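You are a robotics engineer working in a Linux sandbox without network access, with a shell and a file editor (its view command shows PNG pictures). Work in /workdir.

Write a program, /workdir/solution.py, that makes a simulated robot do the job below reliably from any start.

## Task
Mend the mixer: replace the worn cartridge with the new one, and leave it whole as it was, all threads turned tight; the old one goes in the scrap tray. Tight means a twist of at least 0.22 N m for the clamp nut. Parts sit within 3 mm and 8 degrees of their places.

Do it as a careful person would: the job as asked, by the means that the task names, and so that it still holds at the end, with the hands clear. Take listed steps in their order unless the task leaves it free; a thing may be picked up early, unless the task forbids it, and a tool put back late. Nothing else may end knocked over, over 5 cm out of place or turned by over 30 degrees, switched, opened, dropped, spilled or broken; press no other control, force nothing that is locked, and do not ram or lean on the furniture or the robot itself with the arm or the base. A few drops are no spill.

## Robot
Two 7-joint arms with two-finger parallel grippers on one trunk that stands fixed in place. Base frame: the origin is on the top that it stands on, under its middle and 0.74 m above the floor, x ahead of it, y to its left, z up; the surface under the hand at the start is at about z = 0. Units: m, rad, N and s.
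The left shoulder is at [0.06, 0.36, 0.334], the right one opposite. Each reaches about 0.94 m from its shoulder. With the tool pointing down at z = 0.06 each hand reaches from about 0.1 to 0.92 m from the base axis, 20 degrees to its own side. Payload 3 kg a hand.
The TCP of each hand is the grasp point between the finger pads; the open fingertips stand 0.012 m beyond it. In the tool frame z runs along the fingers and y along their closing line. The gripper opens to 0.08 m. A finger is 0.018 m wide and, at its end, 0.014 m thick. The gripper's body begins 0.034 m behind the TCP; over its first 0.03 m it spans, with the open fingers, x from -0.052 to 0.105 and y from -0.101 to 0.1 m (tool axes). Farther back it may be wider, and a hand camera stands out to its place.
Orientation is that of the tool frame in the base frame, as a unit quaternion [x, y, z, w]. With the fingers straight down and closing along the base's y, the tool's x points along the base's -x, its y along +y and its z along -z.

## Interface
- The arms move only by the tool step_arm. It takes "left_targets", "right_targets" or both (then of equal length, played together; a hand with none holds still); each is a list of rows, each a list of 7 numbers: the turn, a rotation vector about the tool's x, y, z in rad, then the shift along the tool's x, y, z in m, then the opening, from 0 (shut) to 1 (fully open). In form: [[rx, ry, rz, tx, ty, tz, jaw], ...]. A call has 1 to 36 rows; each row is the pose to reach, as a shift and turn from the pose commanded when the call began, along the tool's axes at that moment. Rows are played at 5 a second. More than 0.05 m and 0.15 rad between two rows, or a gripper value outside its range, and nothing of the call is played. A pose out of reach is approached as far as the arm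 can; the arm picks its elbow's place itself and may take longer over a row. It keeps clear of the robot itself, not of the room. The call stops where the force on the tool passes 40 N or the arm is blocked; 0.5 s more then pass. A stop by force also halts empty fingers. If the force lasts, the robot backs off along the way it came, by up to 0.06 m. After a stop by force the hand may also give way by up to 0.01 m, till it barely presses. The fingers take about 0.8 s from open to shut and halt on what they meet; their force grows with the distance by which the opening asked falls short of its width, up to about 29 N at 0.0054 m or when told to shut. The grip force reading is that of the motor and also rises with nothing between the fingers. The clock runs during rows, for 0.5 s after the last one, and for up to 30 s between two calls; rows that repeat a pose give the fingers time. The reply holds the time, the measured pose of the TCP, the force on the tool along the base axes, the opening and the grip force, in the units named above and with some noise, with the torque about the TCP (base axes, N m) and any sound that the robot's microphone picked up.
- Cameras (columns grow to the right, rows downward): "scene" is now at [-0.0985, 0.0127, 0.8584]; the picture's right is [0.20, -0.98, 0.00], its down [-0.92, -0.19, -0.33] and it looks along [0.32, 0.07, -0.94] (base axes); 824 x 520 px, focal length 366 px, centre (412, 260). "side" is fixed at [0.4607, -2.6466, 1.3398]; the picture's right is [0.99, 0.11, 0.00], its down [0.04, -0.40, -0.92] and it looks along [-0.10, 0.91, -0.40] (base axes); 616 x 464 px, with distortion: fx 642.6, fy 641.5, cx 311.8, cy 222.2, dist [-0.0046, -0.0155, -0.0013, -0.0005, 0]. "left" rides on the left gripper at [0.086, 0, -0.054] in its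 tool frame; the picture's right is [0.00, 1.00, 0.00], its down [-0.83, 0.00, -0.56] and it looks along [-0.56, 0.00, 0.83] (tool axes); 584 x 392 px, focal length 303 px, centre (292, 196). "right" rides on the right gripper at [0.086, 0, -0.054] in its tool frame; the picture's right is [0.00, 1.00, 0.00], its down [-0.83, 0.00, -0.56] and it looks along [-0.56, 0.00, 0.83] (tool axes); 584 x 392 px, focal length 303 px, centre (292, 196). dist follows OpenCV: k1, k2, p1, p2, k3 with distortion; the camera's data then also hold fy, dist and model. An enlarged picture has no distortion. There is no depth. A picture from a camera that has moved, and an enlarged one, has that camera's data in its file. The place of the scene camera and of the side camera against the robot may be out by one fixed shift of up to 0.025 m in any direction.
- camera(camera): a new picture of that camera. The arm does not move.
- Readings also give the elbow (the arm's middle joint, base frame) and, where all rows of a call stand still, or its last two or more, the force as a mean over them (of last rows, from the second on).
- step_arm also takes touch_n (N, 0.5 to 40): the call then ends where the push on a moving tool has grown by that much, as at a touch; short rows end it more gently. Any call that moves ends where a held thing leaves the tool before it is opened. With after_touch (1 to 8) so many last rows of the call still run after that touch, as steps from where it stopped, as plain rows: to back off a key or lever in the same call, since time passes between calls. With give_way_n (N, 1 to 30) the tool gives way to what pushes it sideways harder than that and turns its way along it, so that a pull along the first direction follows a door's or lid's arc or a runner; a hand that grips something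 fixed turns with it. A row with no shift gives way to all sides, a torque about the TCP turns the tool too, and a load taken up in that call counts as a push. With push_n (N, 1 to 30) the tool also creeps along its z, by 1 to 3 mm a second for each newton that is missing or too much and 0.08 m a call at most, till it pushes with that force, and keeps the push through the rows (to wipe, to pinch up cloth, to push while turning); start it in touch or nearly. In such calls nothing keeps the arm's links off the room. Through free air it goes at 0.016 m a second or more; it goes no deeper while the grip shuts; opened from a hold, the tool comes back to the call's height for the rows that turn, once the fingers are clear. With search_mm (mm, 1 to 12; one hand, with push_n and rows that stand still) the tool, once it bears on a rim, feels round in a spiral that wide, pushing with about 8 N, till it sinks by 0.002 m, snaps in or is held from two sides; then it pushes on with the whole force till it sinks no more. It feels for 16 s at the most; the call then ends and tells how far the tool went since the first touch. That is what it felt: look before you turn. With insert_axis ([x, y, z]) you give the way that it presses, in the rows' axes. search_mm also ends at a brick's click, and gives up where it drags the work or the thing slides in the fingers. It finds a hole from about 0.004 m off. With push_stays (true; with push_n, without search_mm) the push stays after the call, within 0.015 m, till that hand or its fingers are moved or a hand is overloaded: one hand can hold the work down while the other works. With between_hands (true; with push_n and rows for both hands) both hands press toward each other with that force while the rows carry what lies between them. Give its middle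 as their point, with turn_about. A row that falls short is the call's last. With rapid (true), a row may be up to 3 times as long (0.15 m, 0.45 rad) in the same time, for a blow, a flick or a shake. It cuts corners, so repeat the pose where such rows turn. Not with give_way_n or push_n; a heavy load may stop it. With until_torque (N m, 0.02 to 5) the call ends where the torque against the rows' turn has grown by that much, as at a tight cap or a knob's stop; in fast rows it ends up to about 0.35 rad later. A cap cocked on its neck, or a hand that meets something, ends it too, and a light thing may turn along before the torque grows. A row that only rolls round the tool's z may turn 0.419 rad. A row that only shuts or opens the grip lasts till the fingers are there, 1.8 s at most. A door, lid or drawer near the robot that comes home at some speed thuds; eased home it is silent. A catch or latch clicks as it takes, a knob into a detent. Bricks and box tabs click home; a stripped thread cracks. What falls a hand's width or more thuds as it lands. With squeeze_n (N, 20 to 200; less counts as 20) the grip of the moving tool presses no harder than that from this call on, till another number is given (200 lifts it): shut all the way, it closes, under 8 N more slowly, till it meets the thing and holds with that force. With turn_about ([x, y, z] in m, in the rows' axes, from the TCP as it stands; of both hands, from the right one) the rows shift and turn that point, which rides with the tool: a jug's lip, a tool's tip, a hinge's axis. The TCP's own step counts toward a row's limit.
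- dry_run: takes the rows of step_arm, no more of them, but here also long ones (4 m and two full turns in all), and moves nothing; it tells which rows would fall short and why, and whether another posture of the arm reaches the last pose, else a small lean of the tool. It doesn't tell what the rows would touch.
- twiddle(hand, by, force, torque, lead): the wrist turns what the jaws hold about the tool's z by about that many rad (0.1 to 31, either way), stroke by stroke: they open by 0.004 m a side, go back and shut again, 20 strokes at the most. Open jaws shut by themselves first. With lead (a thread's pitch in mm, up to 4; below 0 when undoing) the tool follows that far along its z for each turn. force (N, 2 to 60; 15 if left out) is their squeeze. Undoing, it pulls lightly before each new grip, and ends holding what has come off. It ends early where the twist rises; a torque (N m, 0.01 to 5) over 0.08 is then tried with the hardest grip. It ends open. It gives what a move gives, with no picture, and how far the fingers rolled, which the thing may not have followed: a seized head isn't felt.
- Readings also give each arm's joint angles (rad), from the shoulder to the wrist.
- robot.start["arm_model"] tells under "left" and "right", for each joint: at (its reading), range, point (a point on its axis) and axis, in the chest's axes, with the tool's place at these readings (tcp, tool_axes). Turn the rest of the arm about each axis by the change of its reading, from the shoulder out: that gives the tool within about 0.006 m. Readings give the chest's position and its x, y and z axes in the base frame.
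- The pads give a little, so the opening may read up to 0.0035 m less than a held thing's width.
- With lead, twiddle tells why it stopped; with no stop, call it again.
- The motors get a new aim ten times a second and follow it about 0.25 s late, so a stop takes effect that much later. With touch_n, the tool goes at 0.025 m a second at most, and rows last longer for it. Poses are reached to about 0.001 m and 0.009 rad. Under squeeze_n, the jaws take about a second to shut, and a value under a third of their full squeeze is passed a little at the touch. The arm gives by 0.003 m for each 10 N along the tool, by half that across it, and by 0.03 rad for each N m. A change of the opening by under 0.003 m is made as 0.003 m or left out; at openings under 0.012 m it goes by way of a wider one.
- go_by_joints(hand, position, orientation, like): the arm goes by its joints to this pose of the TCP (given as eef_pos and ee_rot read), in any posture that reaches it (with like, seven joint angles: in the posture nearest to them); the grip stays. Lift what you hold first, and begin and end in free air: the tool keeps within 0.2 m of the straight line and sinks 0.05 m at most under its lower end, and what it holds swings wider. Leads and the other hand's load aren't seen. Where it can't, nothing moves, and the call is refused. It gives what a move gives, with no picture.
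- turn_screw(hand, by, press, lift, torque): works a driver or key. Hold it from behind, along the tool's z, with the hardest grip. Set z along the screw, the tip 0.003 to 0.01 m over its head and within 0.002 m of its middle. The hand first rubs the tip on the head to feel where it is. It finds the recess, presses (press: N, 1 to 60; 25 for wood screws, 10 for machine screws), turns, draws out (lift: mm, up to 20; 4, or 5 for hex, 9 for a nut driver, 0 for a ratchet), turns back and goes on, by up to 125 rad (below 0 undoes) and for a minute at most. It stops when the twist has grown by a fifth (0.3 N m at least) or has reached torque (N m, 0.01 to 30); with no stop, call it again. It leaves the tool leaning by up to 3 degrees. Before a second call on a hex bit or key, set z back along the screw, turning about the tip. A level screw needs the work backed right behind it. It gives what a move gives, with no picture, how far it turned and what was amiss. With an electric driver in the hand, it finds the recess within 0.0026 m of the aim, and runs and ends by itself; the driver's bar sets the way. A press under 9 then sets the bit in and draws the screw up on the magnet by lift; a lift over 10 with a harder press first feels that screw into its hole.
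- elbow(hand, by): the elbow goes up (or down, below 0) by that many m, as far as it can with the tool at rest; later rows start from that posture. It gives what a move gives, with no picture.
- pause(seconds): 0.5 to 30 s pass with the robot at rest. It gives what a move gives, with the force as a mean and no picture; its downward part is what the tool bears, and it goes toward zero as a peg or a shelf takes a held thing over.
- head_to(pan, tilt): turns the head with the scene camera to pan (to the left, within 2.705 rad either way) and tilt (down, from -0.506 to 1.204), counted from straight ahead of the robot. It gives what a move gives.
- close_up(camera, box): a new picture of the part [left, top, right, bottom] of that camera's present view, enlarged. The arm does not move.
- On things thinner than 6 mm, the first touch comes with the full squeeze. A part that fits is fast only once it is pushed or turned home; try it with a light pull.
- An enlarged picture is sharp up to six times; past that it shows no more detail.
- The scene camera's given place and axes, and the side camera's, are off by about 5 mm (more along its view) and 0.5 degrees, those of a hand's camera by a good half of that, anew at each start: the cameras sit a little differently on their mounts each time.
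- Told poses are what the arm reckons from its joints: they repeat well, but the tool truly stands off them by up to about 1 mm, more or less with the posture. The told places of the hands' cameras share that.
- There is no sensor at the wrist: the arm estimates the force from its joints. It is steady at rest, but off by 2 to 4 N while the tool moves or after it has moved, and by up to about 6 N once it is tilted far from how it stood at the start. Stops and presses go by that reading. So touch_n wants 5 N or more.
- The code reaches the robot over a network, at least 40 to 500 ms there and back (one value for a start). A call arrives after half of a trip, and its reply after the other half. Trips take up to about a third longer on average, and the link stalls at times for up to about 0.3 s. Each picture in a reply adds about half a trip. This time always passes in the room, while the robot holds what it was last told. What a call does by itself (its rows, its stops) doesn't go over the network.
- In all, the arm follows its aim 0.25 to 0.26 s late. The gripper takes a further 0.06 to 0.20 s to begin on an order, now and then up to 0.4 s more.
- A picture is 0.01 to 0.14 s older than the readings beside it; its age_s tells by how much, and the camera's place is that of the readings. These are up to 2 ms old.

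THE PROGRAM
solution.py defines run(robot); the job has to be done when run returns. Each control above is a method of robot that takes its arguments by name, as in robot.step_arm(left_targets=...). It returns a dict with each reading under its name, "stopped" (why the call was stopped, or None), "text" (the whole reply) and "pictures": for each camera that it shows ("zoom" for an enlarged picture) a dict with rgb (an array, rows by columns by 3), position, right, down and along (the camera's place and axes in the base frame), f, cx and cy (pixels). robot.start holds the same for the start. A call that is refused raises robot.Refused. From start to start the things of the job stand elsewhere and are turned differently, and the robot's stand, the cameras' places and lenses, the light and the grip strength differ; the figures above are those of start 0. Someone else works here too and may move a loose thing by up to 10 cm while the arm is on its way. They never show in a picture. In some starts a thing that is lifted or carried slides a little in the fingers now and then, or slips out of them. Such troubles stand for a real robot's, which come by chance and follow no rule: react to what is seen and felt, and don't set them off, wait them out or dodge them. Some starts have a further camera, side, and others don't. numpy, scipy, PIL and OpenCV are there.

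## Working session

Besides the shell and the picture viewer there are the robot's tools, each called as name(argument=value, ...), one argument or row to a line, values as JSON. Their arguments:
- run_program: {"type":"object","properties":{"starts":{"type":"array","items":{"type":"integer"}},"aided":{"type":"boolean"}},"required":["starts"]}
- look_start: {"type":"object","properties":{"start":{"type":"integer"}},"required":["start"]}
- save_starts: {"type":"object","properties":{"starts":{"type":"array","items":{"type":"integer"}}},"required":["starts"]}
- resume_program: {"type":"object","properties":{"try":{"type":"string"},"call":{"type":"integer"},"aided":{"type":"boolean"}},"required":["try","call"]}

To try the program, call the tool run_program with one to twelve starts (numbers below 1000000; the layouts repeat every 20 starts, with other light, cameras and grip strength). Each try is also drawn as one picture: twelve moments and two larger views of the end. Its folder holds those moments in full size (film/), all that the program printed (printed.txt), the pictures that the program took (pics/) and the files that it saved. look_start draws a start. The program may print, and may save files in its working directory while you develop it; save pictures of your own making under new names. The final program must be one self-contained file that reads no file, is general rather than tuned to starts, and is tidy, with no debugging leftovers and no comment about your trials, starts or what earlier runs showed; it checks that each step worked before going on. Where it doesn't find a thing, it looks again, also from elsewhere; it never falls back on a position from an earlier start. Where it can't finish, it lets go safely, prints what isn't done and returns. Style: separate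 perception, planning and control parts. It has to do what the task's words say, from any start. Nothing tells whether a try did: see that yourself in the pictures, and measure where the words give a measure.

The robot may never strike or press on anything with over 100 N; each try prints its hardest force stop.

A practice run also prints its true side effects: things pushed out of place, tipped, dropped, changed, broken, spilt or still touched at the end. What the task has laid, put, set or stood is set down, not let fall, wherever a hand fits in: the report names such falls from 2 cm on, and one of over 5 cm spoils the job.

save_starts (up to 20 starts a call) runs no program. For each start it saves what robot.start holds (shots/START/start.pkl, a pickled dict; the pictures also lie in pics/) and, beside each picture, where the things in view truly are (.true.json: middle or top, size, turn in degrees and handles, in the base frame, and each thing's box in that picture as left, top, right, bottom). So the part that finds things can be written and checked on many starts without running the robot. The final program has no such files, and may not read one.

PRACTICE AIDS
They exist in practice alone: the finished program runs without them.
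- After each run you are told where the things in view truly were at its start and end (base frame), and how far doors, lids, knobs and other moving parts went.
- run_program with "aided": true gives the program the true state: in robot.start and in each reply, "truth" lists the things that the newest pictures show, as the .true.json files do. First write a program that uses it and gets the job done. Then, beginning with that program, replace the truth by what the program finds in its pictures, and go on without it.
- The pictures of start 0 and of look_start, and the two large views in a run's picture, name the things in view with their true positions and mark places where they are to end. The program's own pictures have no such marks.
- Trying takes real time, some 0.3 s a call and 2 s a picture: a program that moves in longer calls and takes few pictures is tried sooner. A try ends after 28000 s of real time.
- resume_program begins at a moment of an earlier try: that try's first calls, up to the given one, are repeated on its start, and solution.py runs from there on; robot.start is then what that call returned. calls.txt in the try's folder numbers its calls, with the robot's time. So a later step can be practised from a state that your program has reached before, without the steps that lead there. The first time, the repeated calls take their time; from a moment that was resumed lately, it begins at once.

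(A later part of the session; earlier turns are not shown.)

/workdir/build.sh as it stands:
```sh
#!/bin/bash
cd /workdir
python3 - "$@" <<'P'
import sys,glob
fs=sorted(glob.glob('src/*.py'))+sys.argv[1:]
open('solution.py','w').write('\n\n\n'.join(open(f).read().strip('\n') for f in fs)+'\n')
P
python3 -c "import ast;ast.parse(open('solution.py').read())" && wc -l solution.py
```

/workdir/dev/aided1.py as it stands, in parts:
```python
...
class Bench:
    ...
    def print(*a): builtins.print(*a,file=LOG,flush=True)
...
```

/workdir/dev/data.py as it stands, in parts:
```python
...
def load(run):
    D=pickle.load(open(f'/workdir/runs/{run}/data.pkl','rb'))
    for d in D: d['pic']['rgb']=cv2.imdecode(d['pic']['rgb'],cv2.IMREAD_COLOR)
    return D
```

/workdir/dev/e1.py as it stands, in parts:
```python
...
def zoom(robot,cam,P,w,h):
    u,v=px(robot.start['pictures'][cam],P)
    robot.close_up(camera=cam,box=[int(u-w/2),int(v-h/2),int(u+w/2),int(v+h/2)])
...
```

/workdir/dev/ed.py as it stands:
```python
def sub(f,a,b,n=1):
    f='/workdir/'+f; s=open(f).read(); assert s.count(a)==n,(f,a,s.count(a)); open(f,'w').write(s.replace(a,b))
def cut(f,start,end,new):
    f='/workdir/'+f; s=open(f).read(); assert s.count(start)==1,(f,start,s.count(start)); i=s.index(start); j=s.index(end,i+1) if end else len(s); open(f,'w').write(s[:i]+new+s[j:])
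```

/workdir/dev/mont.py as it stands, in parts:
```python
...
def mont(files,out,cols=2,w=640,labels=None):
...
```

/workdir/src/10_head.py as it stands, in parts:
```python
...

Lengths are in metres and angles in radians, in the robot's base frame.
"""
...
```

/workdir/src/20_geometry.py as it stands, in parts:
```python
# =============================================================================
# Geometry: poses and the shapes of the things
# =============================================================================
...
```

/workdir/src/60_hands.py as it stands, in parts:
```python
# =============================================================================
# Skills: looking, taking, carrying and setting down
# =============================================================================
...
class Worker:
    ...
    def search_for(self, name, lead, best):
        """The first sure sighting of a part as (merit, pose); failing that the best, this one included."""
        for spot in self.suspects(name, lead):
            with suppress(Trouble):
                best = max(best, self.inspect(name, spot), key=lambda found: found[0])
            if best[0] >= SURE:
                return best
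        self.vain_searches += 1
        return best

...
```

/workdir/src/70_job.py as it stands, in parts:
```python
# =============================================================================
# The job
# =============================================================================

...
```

```bash
cd /workdir; sed -n 1936p solution.py; cat runs/*/log.txt 2>/dev/null | grep -o "heard: [a-z, ]*" | sort | uniq -c | sort -rn | head; cd dev; cat > t_tmp.py <<'E'
from ed import *
sub('src/60_hands.py','"""The first sure sighting of a part as (merit, pose); failing that the best, this one included."""','"""The first sure sighting of a part as (merit, pose); else the best, this one included."""')
sub('src/60_hands.py','# Skills: looking, taking, carrying and setting down','# Control: looking, taking, carrying and setting down')
sub('src/70_job.py','# The job\n','# Control: the steps of the job\n')
sub('src/20_geometry.py','# Geometry: poses and the shapes of the things','# Models: poses, and the shapes of the things and of the robot')
sub('src/10_head.py','''Lengths are in metres''','''Perception fits the things' shapes to their edges in the pictures, planning picks
holds, places and routes that are in reach and clear, and control carries them
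out, checks each step and takes it up again after a trouble.

Lengths are in metres''')
E
python3 t_tmp.py; cd ..; ./build.sh; python3 dev/lint.py; md5sum solution.py; rm -rf old/src_final1; cp -r src old/src_final1; head -20 solution.py
```

```text
        """The first sure sighting of a part as (merit, pose); failing that the best, this one included."""
    503 heard: pop 
    396 heard: snap 
    115 heard: thud 
     11 heard: pop
      5 heard: thud, thud 
      3 heard: snap
      1 heard: thud
2460 solution.py
unused: ['run']
attrs never read: []
undefined: set()
long lines: []
['                print(f"trying again: {trouble}")', '            print(f"Stopped: {trouble}. Not done:", "; ".join(what for what, _ in steps[index:]))', '    print("The mixer is whole again, and the worn cartridge is in the scrap tray.")']
418d9a7d9a734ea752c68c9043d588e5  solution.py
"""Replace the worn cartridge of a basin mixer with the new one.

The mixer is taken apart from the top (lever, cover sleeve, clamp nut, pressure
ring), the worn cartridge goes into the scrap tray, and the mixer is built up
again round the new cartridge in the order of its leaflet.

Perception fits the things' shapes to their edges in the pictures, planning picks
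holds, places and routes that are in reach and clear, and control carries them
out, checks each step and takes it up again after a trouble.

Lengths are in metres and angles in radians, in the robot's base frame.
"""
import heapq
import re
from contextlib import suppress
from dataclasses import dataclass, field, replace
from functools import cached_property, lru_cache, partial
from itertools import chain, islice, product

import cv2
```

run_program(
  starts=[122,123,124,125,126,127,128,129,130,131,132,133],
  aided=false,
)

```text
start 122: the program ran to its end; ended at 964 s after 458 calls; force stops 0; side effects: none; picture: runs/054_start122/film.png
truly, at the start (base frame, m): new cartridge middle [0.385, 0.057, 0.036], turned 131.0 degrees; cover sleeve middle [0.282, 0.1, 0.104], turned -90.0 degrees; mixer lever middle [0.252, 0.1, 0.139], turned -90.0 degrees; scrap tray top [0.156, -0.042, 0.004], turned -124.0 degrees; mixer leaflet middle [0.589, 0.048, 0.133], turned -88.0 degrees
truly, at the end (base frame, m): cover sleeve middle [0.282, 0.1, 0.104], turned -53.0 degrees; mixer lever middle [0.252, 0.1, 0.139], turned -90.0 degrees; worn cartridge middle [0.154, -0.042, 0.04], turned -99.0 degrees; scrap tray top [0.156, -0.042, 0.004], turned -124.0 degrees
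trying again: a part slipped out of the right hand
The mixer is whole again, and the worn cartridge is in the scrap tray.

start 123: the program ran to its end; ended at 833 s after 366 calls; force stops 0; side effects: none; picture: runs/054_start123/film.png
truly, at the start (base frame, m): new cartridge middle [0.276, 0.172, 0.036], turned -100.0 degrees; cover sleeve middle [0.232, 0.05, 0.104], turned -90.0 degrees; mixer lever middle [0.202, 0.05, 0.139], turned -90.0 degrees; scrap tray top [0.336, -0.133, 0.004], turned -75.0 degrees; mixer leaflet middle [0.574, 0.127, 0.133], turned -84.0 degrees
truly, at the end (base frame, m): new cartridge middle [0.231, 0.05, 0.104], turned -90.0 degrees; cover sleeve middle [0.232, 0.05, 0.104], turned -88.0 degrees; mixer lever middle [0.202, 0.05, 0.139], turned -90.0 degrees; worn cartridge middle [0.335, -0.136, 0.04], turned -85.0 degrees; scrap tray top [0.336, -0.133, 0.004], turned -75.0 degrees
The mixer is whole again, and the worn cartridge is in the scrap tray.

start 124: the program ran to its end; ended at 1161 s after 454 calls; force stops 0; side effects: none; picture: runs/054_start124/film.png
truly, at the start (base frame, m): new cartridge middle [0.364, 0.132, 0.036], turned -63.0 degrees; cover sleeve middle [0.282, 0.1, 0.104], turned -90.0 degrees; mixer lever middle [0.252, 0.1, 0.139], turned -90.0 degrees; scrap tray top [0.25, -0.165, 0.004], turned -56.0 degrees; mixer leaflet middle [0.639, -0.005, 0.133], turned -86.0 degrees
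truly, at the end (base frame, m): new cartridge middle [0.281, 0.1, 0.104], turned -90.0 degrees; cover sleeve middle [0.282, 0.1, 0.104], turned -81.0 degrees; mixer lever middle [0.252, 0.1, 0.139], turned -90.0 degrees; worn cartridge middle [0.252, -0.167, 0.04], turned -110.0 degrees; scrap tray top [0.25, -0.165, 0.004], turned -56.0 degrees
trying again: the fingers did not close on the clamp nut
The mixer is whole again, and the worn cartridge is in the scrap tray.

start 125: the program ran to its end; ended at 1099 s after 434 calls; force stops 0; side effects: none; picture: runs/054_start125/film.png
truly, at the start (base frame, m): new cartridge middle [0.123, 0.049, 0.036], turned -166.0 degrees; cover sleeve middle [0.282, 0.1, 0.104], turned -90.0 degrees; mixer lever middle [0.252, 0.1, 0.139], turned -90.0 degrees; scrap tray top [0.283, -0.2, 0.004], turned -97.0 degrees; mixer leaflet middle [0.609, 0.166, 0.133], turned -77.0 degrees
truly, at the end (base frame, m): cover sleeve middle [0.282, 0.1, 0.104], turned -85.0 degrees; mixer lever middle [0.252, 0.1, 0.139], turned -90.0 degrees; worn cartridge middle [0.282, -0.2, 0.04], turned -93.0 degrees; scrap tray top [0.283, -0.2, 0.004], turned -97.0 degrees
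The mixer is whole again, and the worn cartridge is in the scrap tray.

start 126: the program ran to its end; ended at 767 s after 372 calls; force stops 0; side effects: none; picture: runs/054_start126/film.png
truly, at the start (base frame, m): new cartridge middle [0.135, 0.122, 0.036], turned -80.0 degrees; cover sleeve middle [0.282, 0.1, 0.104], turned -90.0 degrees; mixer lever middle [0.252, 0.1, 0.139], turned -90.0 degrees; scrap tray top [0.252, -0.094, 0.004], turned -97.0 degrees; mixer leaflet middle [0.602, 0.099, 0.133], turned -87.0 degrees; scrap tray middle [0.252, -0.094, 0.014], turned -97.0 degrees
truly, at the end (base frame, m): new cartridge middle [0.281, 0.1, 0.104], turned -92.0 degrees; cover sleeve middle [0.282, 0.1, 0.104], turned -92.0 degrees; mixer lever middle [0.252, 0.1, 0.139], turned -90.0 degrees; worn cartridge middle [0.252, -0.097, 0.04], turned -85.0 degrees; scrap tray top [0.252, -0.094, 0.004], turned -97.0 degrees
trying again: a part slipped out of the right hand
The mixer is whole again, and the worn cartridge is in the scrap tray.

start 127: the program ran to its end; ended at 874 s after 417 calls; force stops 0; side effects: none; picture: runs/054_start127/film.png
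truly, at the start (base frame, m): new cartridge middle [0.217, 0.182, 0.036], turned -145.0 degrees; cover sleeve middle [0.182, 0.0, 0.104], turned -90.0 degrees; mixer lever middle [0.152, 0.0, 0.139], turned -90.0 degrees; scrap tray top [0.159, -0.24, 0.004], turned -98.0 degrees; mixer leaflet middle [0.505, 0.009, 0.133], turned -84.0 degrees
truly, at the end (base frame, m): new cartridge middle [0.18, 0.0, 0.104], turned -90.0 degrees; cover sleeve middle [0.182, 0.0, 0.104], turned -86.0 degrees; mixer lever middle [0.152, 0.0, 0.139], turned -90.0 degrees; worn cartridge middle [0.154, -0.256, 0.04], turned -150.0 degrees; scrap tray top [0.159, -0.24, 0.004], turned -98.0 degrees
The mixer is whole again, and the worn cartridge is in the scrap tray.

start 128: the program ran to its end; ended at 853 s after 409 calls; force stops 0; side effects: none; picture: runs/054_start128/film.png
truly, at the start (base frame, m): new cartridge middle [0.276, 0.157, 0.036], turned -58.0 degrees; cover sleeve middle [0.282, 0.0, 0.104], turned -90.0 degrees; mixer lever middle [0.252, 0.0, 0.139], turned -90.0 degrees; scrap tray top [0.166, -0.141, 0.004], turned -120.0 degrees; mixer leaflet middle [0.509, -0.03, 0.133], turned -110.0 degrees
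truly, at the end (base frame, m): new cartridge middle [0.281, 0.0, 0.104], turned -89.0 degrees; cover sleeve middle [0.282, 0.0, 0.104], turned -67.0 degrees; mixer lever middle [0.252, 0.0, 0.139], turned -90.0 degrees; worn cartridge middle [0.167, -0.141, 0.04], turned -175.0 degrees; scrap tray top [0.166, -0.141, 0.004], turned -120.0 degrees
The mixer is whole again, and the worn cartridge is in the scrap tray.

start 129: the program ran to its end; ended at 988 s after 449 calls; force stops 0; side effects: none; picture: runs/054_start129/film.png
truly, at the start (base frame, m): new cartridge middle [0.157, 0.158, 0.036], turned 123.0 degrees; cover sleeve middle [0.282, 0.0, 0.104], turned -90.0 degrees; mixer lever middle [0.252, 0.0, 0.139], turned -90.0 degrees; scrap tray top [0.239, -0.231, 0.004], turned -124.0 degrees; mixer leaflet middle [0.495, 0.104, 0.133], turned -93.0 degrees; scrap tray middle [0.239, -0.231, 0.014], turned -124.0 degrees
truly, at the end (base frame, m): new cartridge middle [0.281, 0.0, 0.104], turned -90.0 degrees; cover sleeve middle [0.282, 0.0, 0.104], turned -75.0 degrees; mixer lever middle [0.252, 0.0, 0.139], turned -90.0 degrees; worn cartridge middle [0.241, -0.23, 0.04], turned -124.0 degrees; scrap tray top [0.239, -0.231, 0.004], turned -124.0 degrees
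trying again: the right hand met something on its way in
trying again: a part slipped out of the right hand
The mixer is whole again, and the worn cartridge is in the scrap tray.

start 130: the program ran to its end; ended at 862 s after 380 calls; force stops 0; side effects: none; picture: runs/054_start130/film.png
truly, at the start (base frame, m): new cartridge middle [0.406, 0.185, 0.036], turned 123.0 degrees; cover sleeve middle [0.282, 0.15, 0.104], turned -90.0 degrees; mixer lever middle [0.252, 0.15, 0.139], turned -90.0 degrees; scrap tray top [0.35, -0.005, 0.004], turned -55.0 degrees; mixer leaflet middle [0.565, 0.142, 0.133], turned -86.0 degrees; scrap tray middle [0.35, -0.005, 0.014], turned -55.0 degrees
truly, at the end (base frame, m): new cartridge middle [0.281, 0.151, 0.104], turned -91.0 degrees; cover sleeve middle [0.282, 0.15, 0.104], turned -124.0 degrees; mixer lever middle [0.252, 0.15, 0.139], turned -90.0 degrees; worn cartridge middle [0.347, -0.005, 0.04], turned -85.0 degrees; scrap tray top [0.35, -0.005, 0.004], turned -55.0 degrees
The mixer is whole again, and the worn cartridge is in the scrap tray.

start 131: the program ran to its end; ended at 965 s after 412 calls; force stops 0; side effects: none; picture: runs/054_start131/film.png
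truly, at the start (base frame, m): new cartridge middle [0.291, 0.263, 0.036], turned 100.0 degrees; cover sleeve middle [0.282, 0.1, 0.104], turned -90.0 degrees; mixer lever middle [0.252, 0.1, 0.139], turned -90.0 degrees; scrap tray top [0.238, -0.115, 0.004], turned -123.0 degrees; mixer leaflet middle [0.52, 0.173, 0.133], turned -100.0 degrees
truly, at the end (base frame, m): cover sleeve middle [0.282, 0.1, 0.104], turned -146.0 degrees; mixer lever middle [0.252, 0.1, 0.139], turned -90.0 degrees; worn cartridge middle [0.243, -0.112, 0.04], turned -105.0 degrees; scrap tray top [0.238, -0.115, 0.004], turned -123.0 degrees; mixer leaflet middle [0.52, 0.173, 0.133], turned -100.0 degrees
The mixer is whole again, and the worn cartridge is in the scrap tray.

start 132: the program ran to its end; ended at 830 s after 394 calls; force stops 0; side effects: none; picture: runs/054_start132/film.png
truly, at the start (base frame, m): new cartridge middle [0.152, 0.129, 0.036], turned 9.0 degrees; cover sleeve middle [0.282, 0.1, 0.104], turned -90.0 degrees; mixer lever middle [0.252, 0.1, 0.139], turned -90.0 degrees; scrap tray top [0.192, -0.117, 0.004], turned -115.0 degrees; mixer leaflet middle [0.527, 0.047, 0.133], turned -100.0 degrees
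truly, at the end (base frame, m): new cartridge middle [0.281, 0.1, 0.104], turned -90.0 degrees; cover sleeve middle [0.282, 0.1, 0.104], turned -84.0 degrees; mixer lever middle [0.252, 0.1, 0.139], turned -90.0 degrees; worn cartridge middle [0.194, -0.117, 0.04], turned 178.0 degrees; scrap tray top [0.192, -0.117, 0.004], turned -115.0 degrees
The mixer is whole again, and the worn cartridge is in the scrap tray.

start 133: the program ran to its end; ended at 799 s after 348 calls; force stops 0; side effects: none; picture: runs/054_start133/film.png
truly, at the start (base frame, m): new cartridge middle [0.333, 0.294, 0.036], turned 132.0 degrees; cover sleeve middle [0.282, 0.15, 0.104], turned -90.0 degrees; mixer lever middle [0.252, 0.15, 0.139], turned -90.0 degrees; scrap tray top [0.337, -0.115, 0.004], turned -117.0 degrees; mixer leaflet middle [0.554, 0.221, 0.133], turned -101.0 degrees
truly, at the end (base frame, m): cover sleeve middle [0.282, 0.15, 0.104], turned -74.0 degrees; mixer lever middle [0.252, 0.15, 0.139], turned -90.0 degrees; worn cartridge middle [0.335, -0.115, 0.04], turned -100.0 degrees; scrap tray top [0.337, -0.115, 0.004], turned -117.0 degrees; mixer leaflet middle [0.554, 0.221, 0.133], turned -101.0 degrees
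The mixer is whole again, and the worn cartridge is in the scrap tray.
```

```bash
cd /workdir; ls runs/054_start122; ls runs/054_start122/film; ls runs/054_start122/pics | tail -24 | tr '\n' ' '; cat dev/mont.py; for s in 122 123 124 125 126 127 128 129 130 131 132 133; do echo -n "$s: twiddles $(grep -c twiddle runs/054_start$s/calls.txt); "; done
```

```text
calls.txt
film
film.png
pics
printed.txt
solution.py
00_0s.png
01_44s.png
02_72s.png
03_111s.png
04_143s.png
05_228s.png
06_296s.png
07_411s.png
08_518s.png
09_716s.png
10_836s.png
11_964s.png
448_zoom.json 448_zoom.png 449_zoom.json 449_zoom.png 457_zoom.json 457_zoom.png 461_zoom.json 461_zoom.png 469_zoom.json 469_zoom.png 472_zoom.json 472_zoom.png 481_zoom.json 481_zoom.png 484_zoom.json 484_zoom.png 493_zoom.json 493_zoom.png 496_zoom.json 496_zoom.png 505_zoom.json 505_zoom.png 509_zoom.json 509_zoom.png import sys,glob
from PIL import Image, ImageDraw
def mont(files,out,cols=2,w=640,labels=None):
    ims=[Image.open(f).convert('RGB') if isinstance(f,str) else Image.fromarray(f) for f in files]
    ims=[i.resize((w,int(i.height*w/i.width)),Image.LANCZOS) for i in ims]
    h=max(i.height for i in ims); rows=(len(ims)+cols-1)//cols
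    M=Image.new('RGB',(w*cols,h*rows))
    for k,i in enumerate(ims):
        t=labels[k] if labels else (files[k].split('/')[-1] if isinstance(files[k],str) else str(k))
        ImageDraw.Draw(i).text((3,3),t,fill=(255,255,0))
        M.paste(i,(k%cols*w,k//cols*h))
    M.save(out)
if __name__=='__main__':
    mont(sys.argv[4:],sys.argv[1],int(sys.argv[2]),int(sys.argv[3]))
122: twiddles 17; 123: twiddles 18; 124: twiddles 27; 125: twiddles 18; 126: twiddles 18; 127: twiddles 17; 128: twiddles 18; 129: twiddles 18; 130: twiddles 17; 131: twiddles 18; 132: twiddles 18; 133: twiddles 18; 
```

View /workdir/runs/054_start122/film.png

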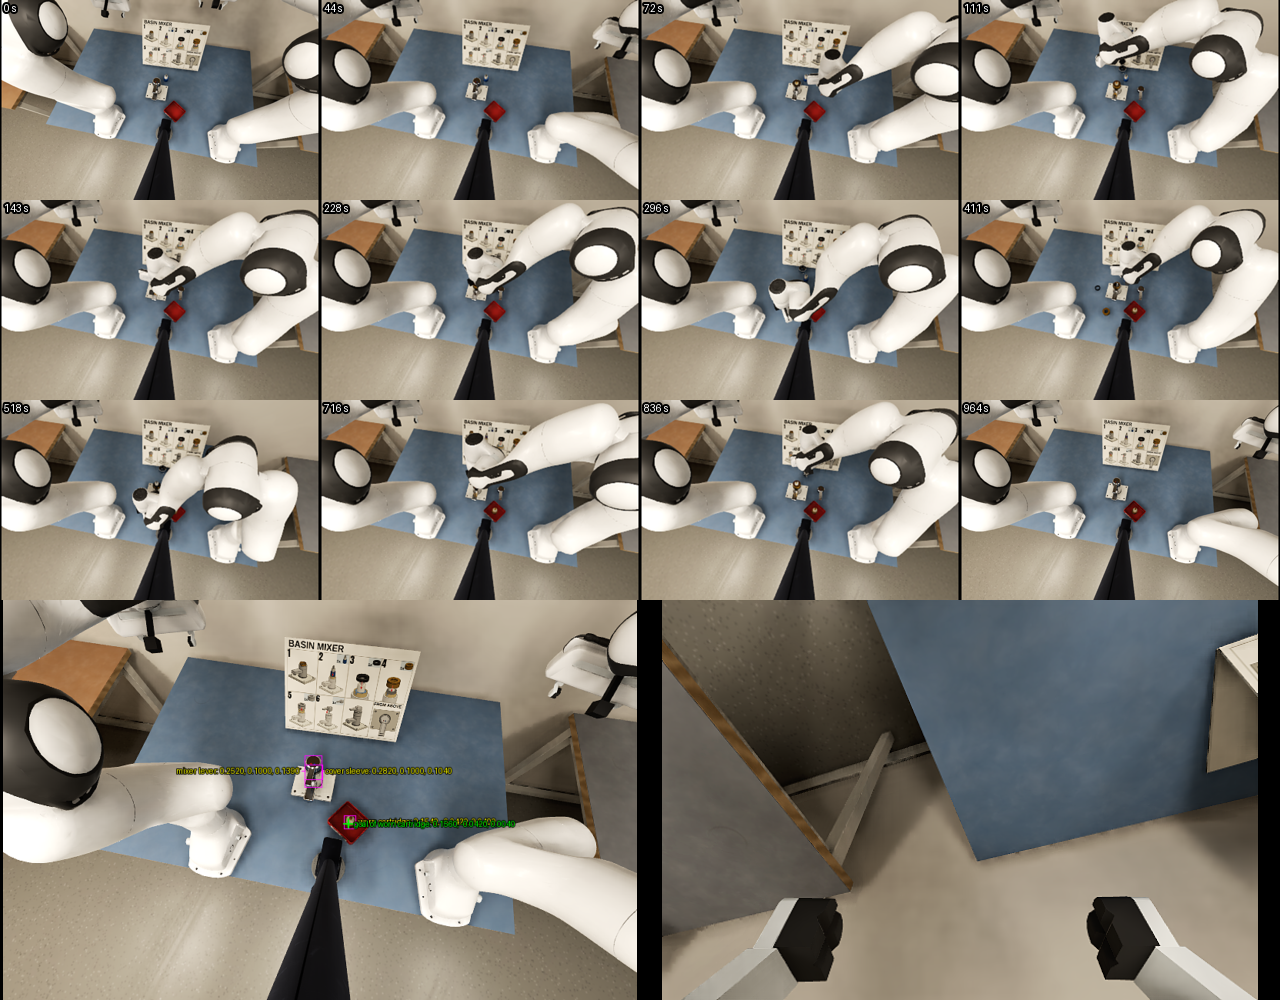

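```bash
cd /workdir/dev; cat > t_end.py <<'E'
import sys,glob,json,numpy as np
from PIL import Image
from mont import mont
ims=[];lab=[]
for d in sorted(glob.glob('/workdir/runs/'+sys.argv[1])):
    f=sorted(glob.glob(d+'/pics/*zoom.json'),key=lambda p:int(p.split('/')[-1].split('_')[0]))
    f=[x for x in f if json.load(open(x))['position'][2]>.8][-1]; j=json.load(open(f))
    A=np.array([j['right'],j['down'],j['along']]); l=A@(np.array([.27,0,0])-j['position']); u,v=j['cx']+j['f']*l[0]/l[2],j['cy']+j['f']*l[1]/l[2]
    ims.append(np.array(Image.open(f[:-5]+'.png').convert('RGB').crop((int(u-190),int(v-110),int(u+190),int(v+130))))); lab.append(d.split('start')[1])
mont(ims,'/workdir/m.png',3,520,lab)
E
python3 t_end.py '054_*'; grep -n twiddle ../runs/054_start124/calls.txt | awk '{printf "%s(%s) ",$1,$2}'
```

```text
71:71(153.8) 76:76(173.2) 81:81(192.5) 86:86(211.9) 91:91(231.2) 96:96(250.7) 101:101(270.2) 106:106(290.4) 111:111(312.1) 124:124(346.6) 129:129(366.6) 134:134(387.0) 139:139(406.2) 144:144(426.3) 149:149(447.6) 154:154(468.6) 159:159(489.7) 164:164(510.7) 353:353(899.0) 358:358(916.0) 363:363(933.1) 368:368(950.4) 373:373(967.5) 378:378(984.5) 383:383(1001.9) 388:388(1027.5) 400:400(1061.7) 
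```

View /workdir/m.png

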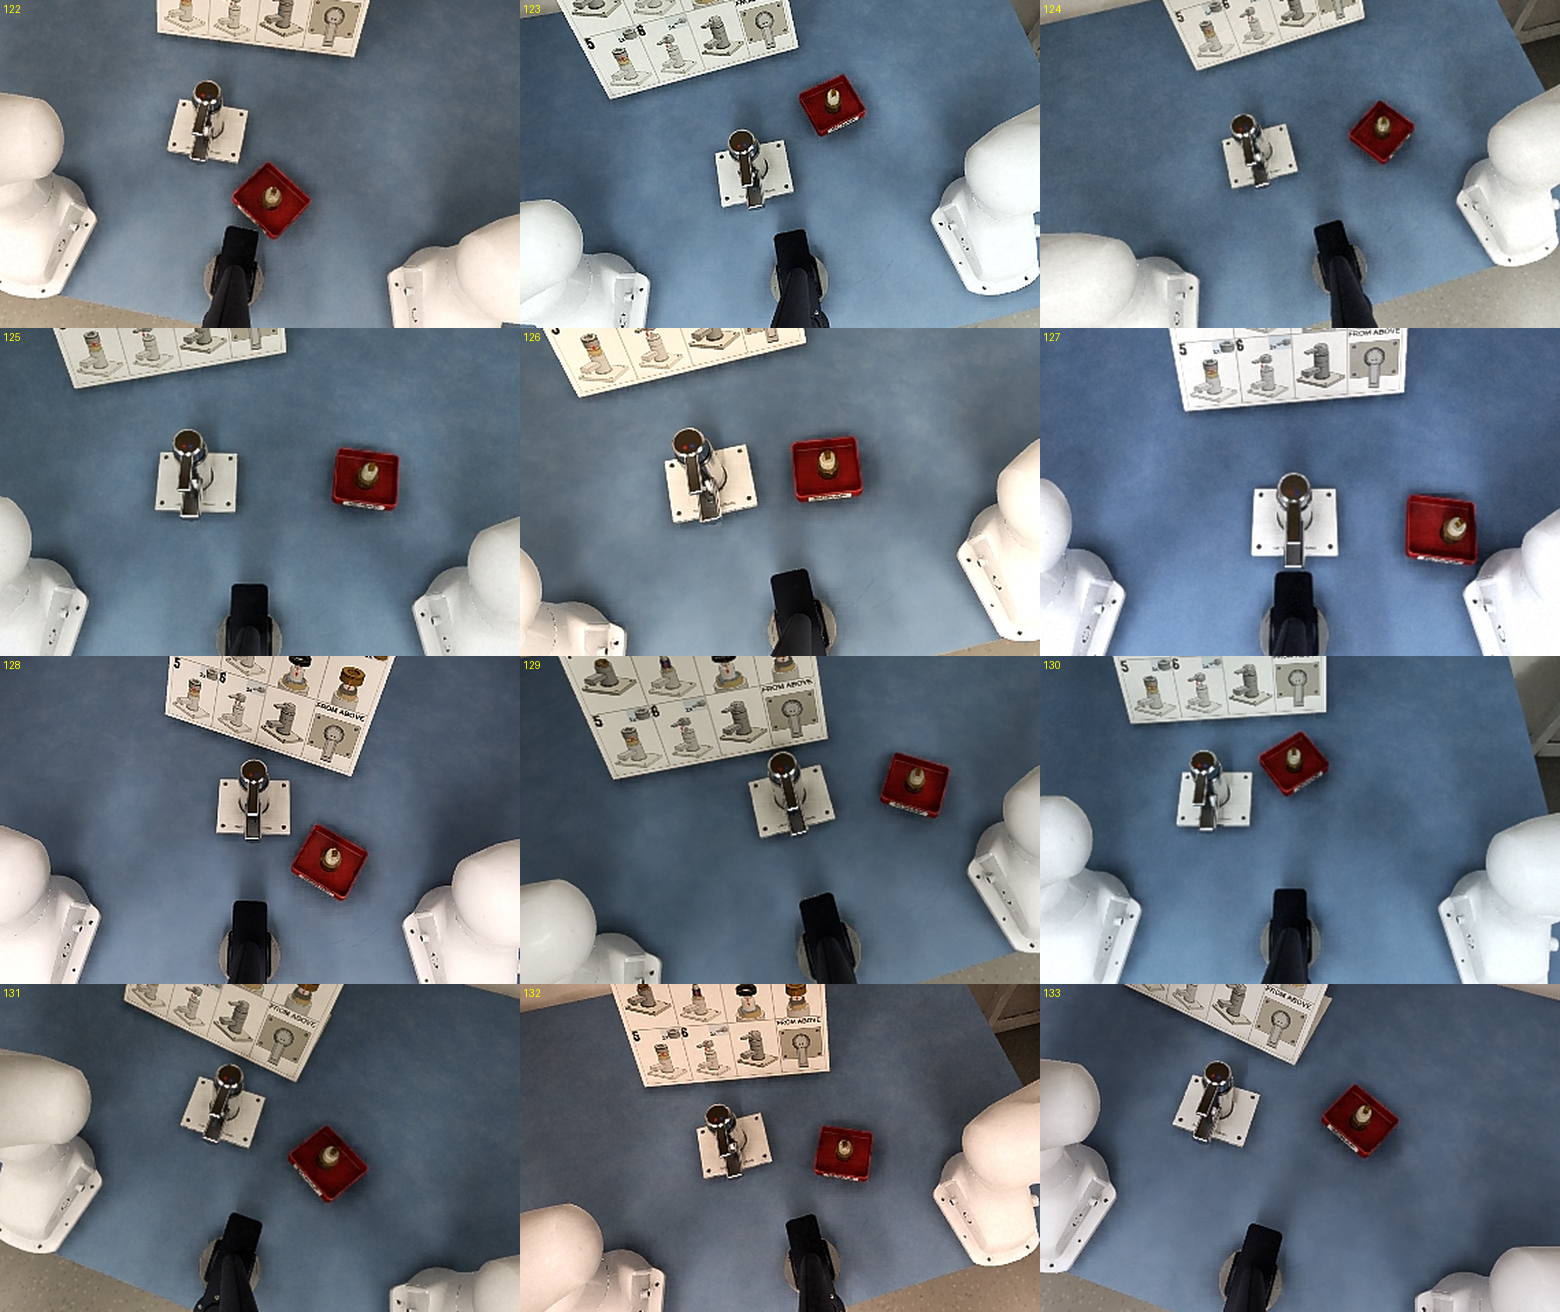

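```bash
cd /workdir; sed -n '106,126p' runs/054_start124/calls.txt | tr '\n' ';'; echo; head -3 runs/054_start124/calls.txt; grep -h "did not close" runs/*/printed.txt | sort | uniq -c; grep -l "did not close on the clamp" runs/*/log.txt; echo; cat runs/054_start129/printed.txt; grep -n pause runs/054_start129/calls.txt; grep "close_up" runs/054_start129/calls.txt | awk '{printf "%s(%s) ",$1,$2}'; ls runs/054_start129/pics | grep png | tr '\n' ' '
```

```text
106 290.4 s twiddle;107 291.7 s step_arm;108 297.1 s step_arm;109 298.4 s step_arm;110 299.4 s step_arm;111 312.1 s twiddle;112 314.2 s step_arm;113 315.9 s step_arm;114 318.4 s step_arm;115 318.8 s dry_run;116 321.6 s step_arm;117 325.3 s step_arm;118 326.4 s step_arm;119 327.4 s step_arm;120 328.5 s step_arm;121 329.8 s step_arm;122 334.0 s step_arm;123 335.1 s step_arm;124 346.6 s twiddle;125 347.9 s step_arm;126 353.2 s step_arm;
1 0.2 s close_up
2 0.8 s dry_run
3 3.0 s step_arm
      2 trying again: the fingers did not close on the clamp nut
      2 trying again: the fingers did not close on the cover sleeve
      1 trying again: the fingers did not close on the lever
      2 trying again: the fingers did not close on the pressure ring
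runs/022_start17/log.txt

trying again: the right hand met something on its way in
trying again: a part slipped out of the right hand
The mixer is whole again, and the worn cartridge is in the scrap tray.
410:410 917.0 s pause
1(0.2) 6(8.5) 14(25.8) 17(30.7) 21(38.7) 25(48.1) 26(50.1) 37(72.9) 40(77.2) 41(77.6) 46(88.4) 56(106.2) 59(111.2) 60(111.7) 65(122.2) 127(319.2) 130(325.5) 131(326.0) 136(336.4) 146(354.2) 149(359.0) 150(359.4) 155(370.5) 160(382.8) 175(412.9) 178(417.4) 179(417.8) 184(427.8) 188(435.0) 198(455.9) 201(460.6) 205(468.6) 208(473.8) 216(488.1) 219(492.2) 220(493.0) 225(504.0) 232(525.1) 235(530.9) 238(535.2) 246(549.3) 250(557.9) 257(569.9) 260(574.6) 268(589.2) 271(593.5) 278(605.2) 281(610.1) 289(624.7) 292(628.7) 358(822.0) 361(827.4) 367(836.3) 370(840.8) 373(846.7) 376(849.4) 384(864.0) 387(868.7) 392(875.2) 399(896.9) 402(900.8) 415(923.6) 418(932.4) 421(938.3) 429(953.0) 436(965.7) 445(980.3) 449(988.0) 000_left.png 000_right.png 000_scene.png 000_side.png 001_zoom.png 007_zoom.png 017_zoom.png 021_zoom.png 026_zoom.png 031_zoom.png 032_zoom.png 047_zoom.png 051_zoom.png 052_zoom.png 058_zoom.png 071_zoom.png 075_zoom.png 076_zoom.png 082_zoom.png 157_zoom.png 160_zoom.png 162_zoom.png 167_zoom.png 178_zoom.png 181_zoom.png 182_zoom.png 188_zoom.png 194_zoom.png 210_zoom.png 213_zoom.png 214_zoom.png 220_zoom.png 224_zoom.png 235_zoom.png 238_zoom.png 242_zoom.png 246_zoom.png 254_zoom.png 257_zoom.png 258_zoom.png 264_zoom.png 271_zoom.png 275_zoom.png 278_zoom.png 286_zoom.png 290_zoom.png 298_zoom.png 301_zoom.png 310_zoom.png 313_zoom.png 320_zoom.png 323_zoom.png 332_zoom.png 335_zoom.png 405_zoom.png 409_zoom.png 415_zoom.png 418_zoom.png 421_zoom.png 424_zoom.png 432_zoom.png 435_zoom.png 441_zoom.png 448_zoom.png 451_zoom.png 465_zoom.png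 468_zoom.png 471_zoom.png 479_zoom.png 486_zoom.png 496_zoom.png 500_zoom.png 
```

```bash
cd /workdir; sed -n '356,386p' runs/054_start129/calls.txt | tr '\n' ';'; d=runs/054_start129/pics; python3 dev/mont.py m.png 3 500 $d/405_zoom.png $d/409_zoom.png $d/415_zoom.png $d/418_zoom.png $d/421_zoom.png $d/424_zoom.png $d/432_zoom.png $d/435_zoom.png $d/441_zoom.png; for n in 405 409 415 418 421 424 432 435 441; do python3 -c "
import json,numpy as np;j=json.load(open('$d/${n}_zoom.json'));print($n,np.round(j['position'],3),np.round(j['along'],2),round(j['f']))"; done
```

```text
356 819.5 s step_arm;357 821.8 s step_arm;358 822.0 s close_up;359 822.9 s dry_run;360 827.2 s step_arm;361 827.4 s close_up;362 831.3 s step_arm;363 832.2 s step_arm;364 834.5 s step_arm;365 834.8 s dry_run;366 836.1 s step_arm;367 836.3 s close_up;368 838.3 s dry_run;369 840.6 s step_arm;370 840.8 s close_up;371 843.8 s dry_run;372 846.5 s step_arm;373 846.7 s close_up;374 847.9 s dry_run;375 849.2 s step_arm;376 849.4 s close_up;377 853.4 s step_arm;378 854.3 s step_arm;379 855.2 s step_arm;380 856.2 s step_arm;381 858.0 s step_arm;382 861.5 s step_arm;383 863.8 s step_arm;384 864.0 s close_up;385 864.5 s dry_run;386 868.5 s step_arm;405 [ 0.314 -0.081  0.245] [-0.2   0.52 -0.83] 741
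409 [ 0.303 -0.223  0.154] [ 0.49  0.28 -0.83] 560
415 [ 0.301 -0.214  0.166] [ 0.51  0.22 -0.83] 517
418 [ 0.298 -0.213  0.294] [ 0.53  0.21 -0.82] 303
421 [ 0.294 -0.267  0.166] [ 0.52  0.21 -0.83] 522
424 [ 0.293 -0.261  0.154] [ 0.53  0.17 -0.83] 558
432 [ 0.29  -0.254  0.154] [ 0.55  0.13 -0.83] 422
435 [ 0.206 -0.045  0.228] [ 0.49  0.28 -0.82] 423
441 [ 0.206 -0.046  0.184] [ 0.5   0.28 -0.82] 425
```

View /workdir/m.png

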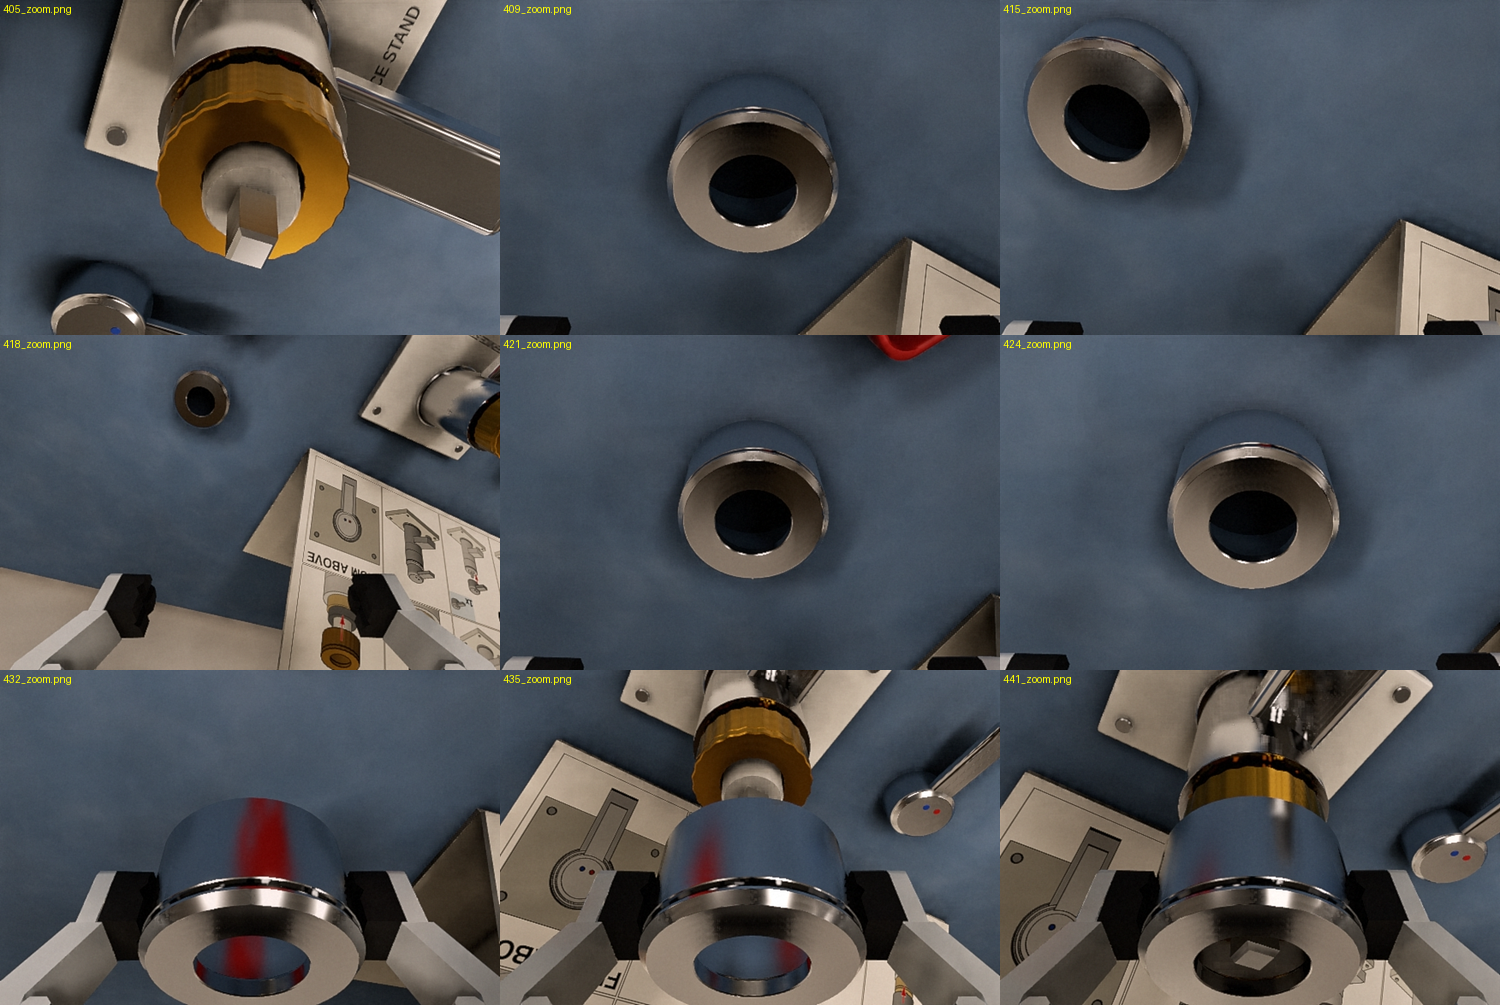

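```bash
cd /workdir; md5sum solution.py
```

```text
418d9a7d9a734ea752c68c9043d588e5  solution.py
```

run_program(
  starts=[134,135,136,137,138,139,140,141],
  aided=false,
)

```text
start 134: the program ran to its end; ended at 722 s after 348 calls; force stops 0; side effects: none; picture: runs/055_start134/film.png
truly, at the start (base frame, m): new cartridge middle [0.262, 0.3, 0.036], turned 29.0 degrees; cover sleeve middle [0.282, 0.15, 0.104], turned -90.0 degrees; mixer lever middle [0.252, 0.15, 0.139], turned -90.0 degrees; scrap tray top [0.304, -0.017, 0.004], turned -74.0 degrees; mixer leaflet middle [0.628, 0.011, 0.133], turned -87.0 degrees; scrap tray middle [0.304, -0.017, 0.014], turned -74.0 degrees
truly, at the end (base frame, m): cover sleeve middle [0.282, 0.15, 0.104], turned -71.0 degrees; mixer lever middle [0.252, 0.15, 0.139], turned -90.0 degrees; worn cartridge middle [0.303, -0.018, 0.04], turned -81.0 degrees; scrap tray top [0.304, -0.017, 0.004], turned -74.0 degrees
The mixer is whole again, and the worn cartridge is in the scrap tray.

start 135: the program ran to its end; ended at 899 s after 408 calls; force stops 0; side effects: none; picture: runs/055_start135/film.png
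truly, at the start (base frame, m): new cartridge middle [0.312, 0.018, 0.036], turned -175.0 degrees; cover sleeve middle [0.232, 0.15, 0.104], turned -90.0 degrees; mixer lever middle [0.202, 0.15, 0.139], turned -90.0 degrees; scrap tray top [0.128, -0.104, 0.004], turned -72.0 degrees; mixer leaflet middle [0.578, 0.202, 0.133], turned -94.0 degrees
truly, at the end (base frame, m): new cartridge middle [0.231, 0.15, 0.104], turned -91.0 degrees; cover sleeve middle [0.232, 0.15, 0.104], turned -88.0 degrees; mixer lever middle [0.202, 0.15, 0.139], turned -90.0 degrees; worn cartridge middle [0.126, -0.102, 0.04], turned -115.0 degrees; scrap tray top [0.128, -0.104, 0.004], turned -72.0 degrees; mixer leaflet middle [0.578, 0.202, 0.133], turned -94.0 degrees
The mixer is whole again, and the worn cartridge is in the scrap tray.

start 136: the program ran to its end; ended at 1038 s after 468 calls; force stops 0; side effects: none; picture: runs/055_start136/film.png
truly, at the start (base frame, m): new cartridge middle [0.075, -0.075, 0.036], turned 115.0 degrees; cover sleeve middle [0.282, 0.0, 0.104], turned -90.0 degrees; mixer lever middle [0.252, 0.0, 0.139], turned -90.0 degrees; scrap tray top [0.385, -0.144, 0.004], turned -105.0 degrees; mixer leaflet middle [0.614, 0.008, 0.133], turned -80.0 degrees; scrap tray middle [0.385, -0.144, 0.014], turned -105.0 degrees
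truly, at the end (base frame, m): new cartridge middle [0.281, 0.0, 0.104], turned -92.0 degrees; cover sleeve middle [0.282, 0.0, 0.104], turned -74.0 degrees; mixer lever middle [0.252, 0.0, 0.139], turned -90.0 degrees; worn cartridge middle [0.382, -0.144, 0.04], turned -90.0 degrees; scrap tray top [0.385, -0.144, 0.004], turned -105.0 degrees
trying again: a part slipped out of the right hand
The mixer is whole again, and the worn cartridge is in the scrap tray.

start 137: the program ran to its end; ended at 1042 s after 404 calls; force stops 0; side effects: none; picture: runs/055_start137/film.png
truly, at the start (base frame, m): new cartridge middle [0.348, 0.272, 0.036], turned 10.0 degrees; cover sleeve middle [0.282, 0.15, 0.104], turned -90.0 degrees; mixer lever middle [0.252, 0.15, 0.139], turned -90.0 degrees; scrap tray top [0.218, -0.137, 0.004], turned -66.0 degrees; mixer leaflet middle [0.511, 0.029, 0.133], turned -82.0 degrees
truly, at the end (base frame, m): cover sleeve middle [0.282, 0.15, 0.104], turned -68.0 degrees; mixer lever middle [0.252, 0.15, 0.139], turned -89.0 degrees; worn cartridge middle [0.215, -0.136, 0.04], turned -130.0 degrees; scrap tray top [0.218, -0.137, 0.004], turned -66.0 degrees
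The mixer is whole again, and the worn cartridge is in the scrap tray.

start 138: the program ran to its end; ended at 843 s after 361 calls; force stops 0; side effects: none; picture: runs/055_start138/film.png
truly, at the start (base frame, m): new cartridge middle [0.107, 0.105, 0.036], turned 60.0 degrees; cover sleeve middle [0.282, 0.1, 0.104], turned -90.0 degrees; mixer lever middle [0.252, 0.1, 0.139], turned -90.0 degrees; scrap tray top [0.28, -0.114, 0.004], turned -110.0 degrees; mixer leaflet middle [0.52, 0.159, 0.133], turned -78.0 degrees; scrap tray middle [0.28, -0.114, 0.014], turned -110.0 degrees
truly, at the end (base frame, m): new cartridge middle [0.28, 0.1, 0.104], turned -90.0 degrees; cover sleeve middle [0.282, 0.1, 0.104], turned -107.0 degrees; mixer lever middle [0.252, 0.1, 0.139], turned -90.0 degrees; worn cartridge middle [0.281, -0.115, 0.04], turned -96.0 degrees; scrap tray top [0.28, -0.114, 0.004], turned -110.0 degrees; mixer leaflet middle [0.52, 0.159, 0.133], turned -78.0 degrees
The mixer is whole again, and the worn cartridge is in the scrap tray.

start 139: the program ran to its end; ended at 895 s after 436 calls; force stops 0; side effects: none; picture: runs/055_start139/film.png
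truly, at the start (base frame, m): new cartridge middle [0.156, -0.129, 0.036], turned -11.0 degrees; cover sleeve middle [0.282, 0.0, 0.104], turned -90.0 degrees; mixer lever middle [0.252, 0.0, 0.139], turned -90.0 degrees; scrap tray top [0.336, -0.219, 0.004], turned -77.0 degrees; mixer leaflet middle [0.559, 0.023, 0.133], turned -77.0 degrees
truly, at the end (base frame, m): new cartridge middle [0.281, 0.0, 0.104], turned -90.0 degrees; cover sleeve middle [0.282, 0.0, 0.104], turned -88.0 degrees; mixer lever middle [0.252, 0.0, 0.139], turned -90.0 degrees; worn cartridge middle [0.337, -0.219, 0.04], turned -78.0 degrees; scrap tray top [0.336, -0.219, 0.004], turned -77.0 degrees
trying again: a part slipped out of the right hand
The mixer is whole again, and the worn cartridge is in the scrap tray.

start 140: the program ran to its end; ended at 847 s after 418 calls; force stops 0; side effects: none; picture: runs/055_start140/film.png
truly, at the start (base frame, m): new cartridge middle [0.147, 0.134, 0.036], turned 20.0 degrees; cover sleeve middle [0.282, 0.0, 0.104], turned -90.0 degrees; mixer lever middle [0.252, 0.0, 0.139], turned -90.0 degrees; scrap tray top [0.168, -0.143, 0.004], turned -115.0 degrees; mixer leaflet middle [0.551, -0.066, 0.133], turned -91.0 degrees
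truly, at the end (base frame, m): new cartridge middle [0.281, 0.0, 0.104], turned -90.0 degrees; cover sleeve middle [0.282, 0.0, 0.104], turned -85.0 degrees; mixer lever middle [0.252, 0.0, 0.139], turned -90.0 degrees; worn cartridge middle [0.167, -0.141, 0.04], turned -102.0 degrees; scrap tray top [0.168, -0.143, 0.004], turned -115.0 degrees
The mixer is whole again, and the worn cartridge is in the scrap tray.

start 141: the program ran to its end; ended at 2367 s after 1506 calls; force stops 0; side effects: none; picture: runs/055_start141/film.png
truly, at the start (base frame, m): new cartridge middle [0.174, -0.03, 0.036], turned -22.0 degrees; cover sleeve middle [0.182, 0.1, 0.104], turned -90.0 degrees; mixer lever middle [0.152, 0.1, 0.139], turned -90.0 degrees; scrap tray top [0.101, -0.131, 0.004], turned -89.0 degrees; mixer leaflet middle [0.406, 0.104, 0.133], turned -101.0 degrees
truly, at the end (base frame, m): new cartridge middle [0.181, 0.1, 0.104], turned -90.0 degrees; pressure ring middle [0.182, 0.1, 0.105], turned -107.0 degrees; clamp nut middle [0.221, 0.319, 0.011], turned -32.0 degrees; cover sleeve middle [0.241, -0.02, 0.016], turned -170.0 degrees; mixer lever middle [0.23, 0.237, 0.016], turned -85.0 degrees; worn cartridge middle [0.101, -0.131, 0.04], turned -66.0 degrees; scrap tray top [0.101, -0.131, 0.004], turned -89.0 degrees
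trying again: there is no hold on the clamp nut with which to fit it
trying again: there is no hold on the clamp nut with which to fit it
trying again: there is no hold on the clamp nut with which to fit it
trying again: there is no hold on the clamp nut with which to fit it
trying again: there is no hold on the clamp nut with which to fit it
trying again: there is no hold on the clamp nut with which to fit it
trying again: there is no hold on the clamp nut with which to fit it
trying again: there is no hold on the clamp nut with which to fit it
trying again: there is no hold on the clamp nut with which to fit it
Stopped: there is no hold on the clamp nut with which to fit it. Not done: fit the clamp nut; fit the cover sleeve; fit the lever; see that the worn cartridge is in the tray, and clear the hands
```

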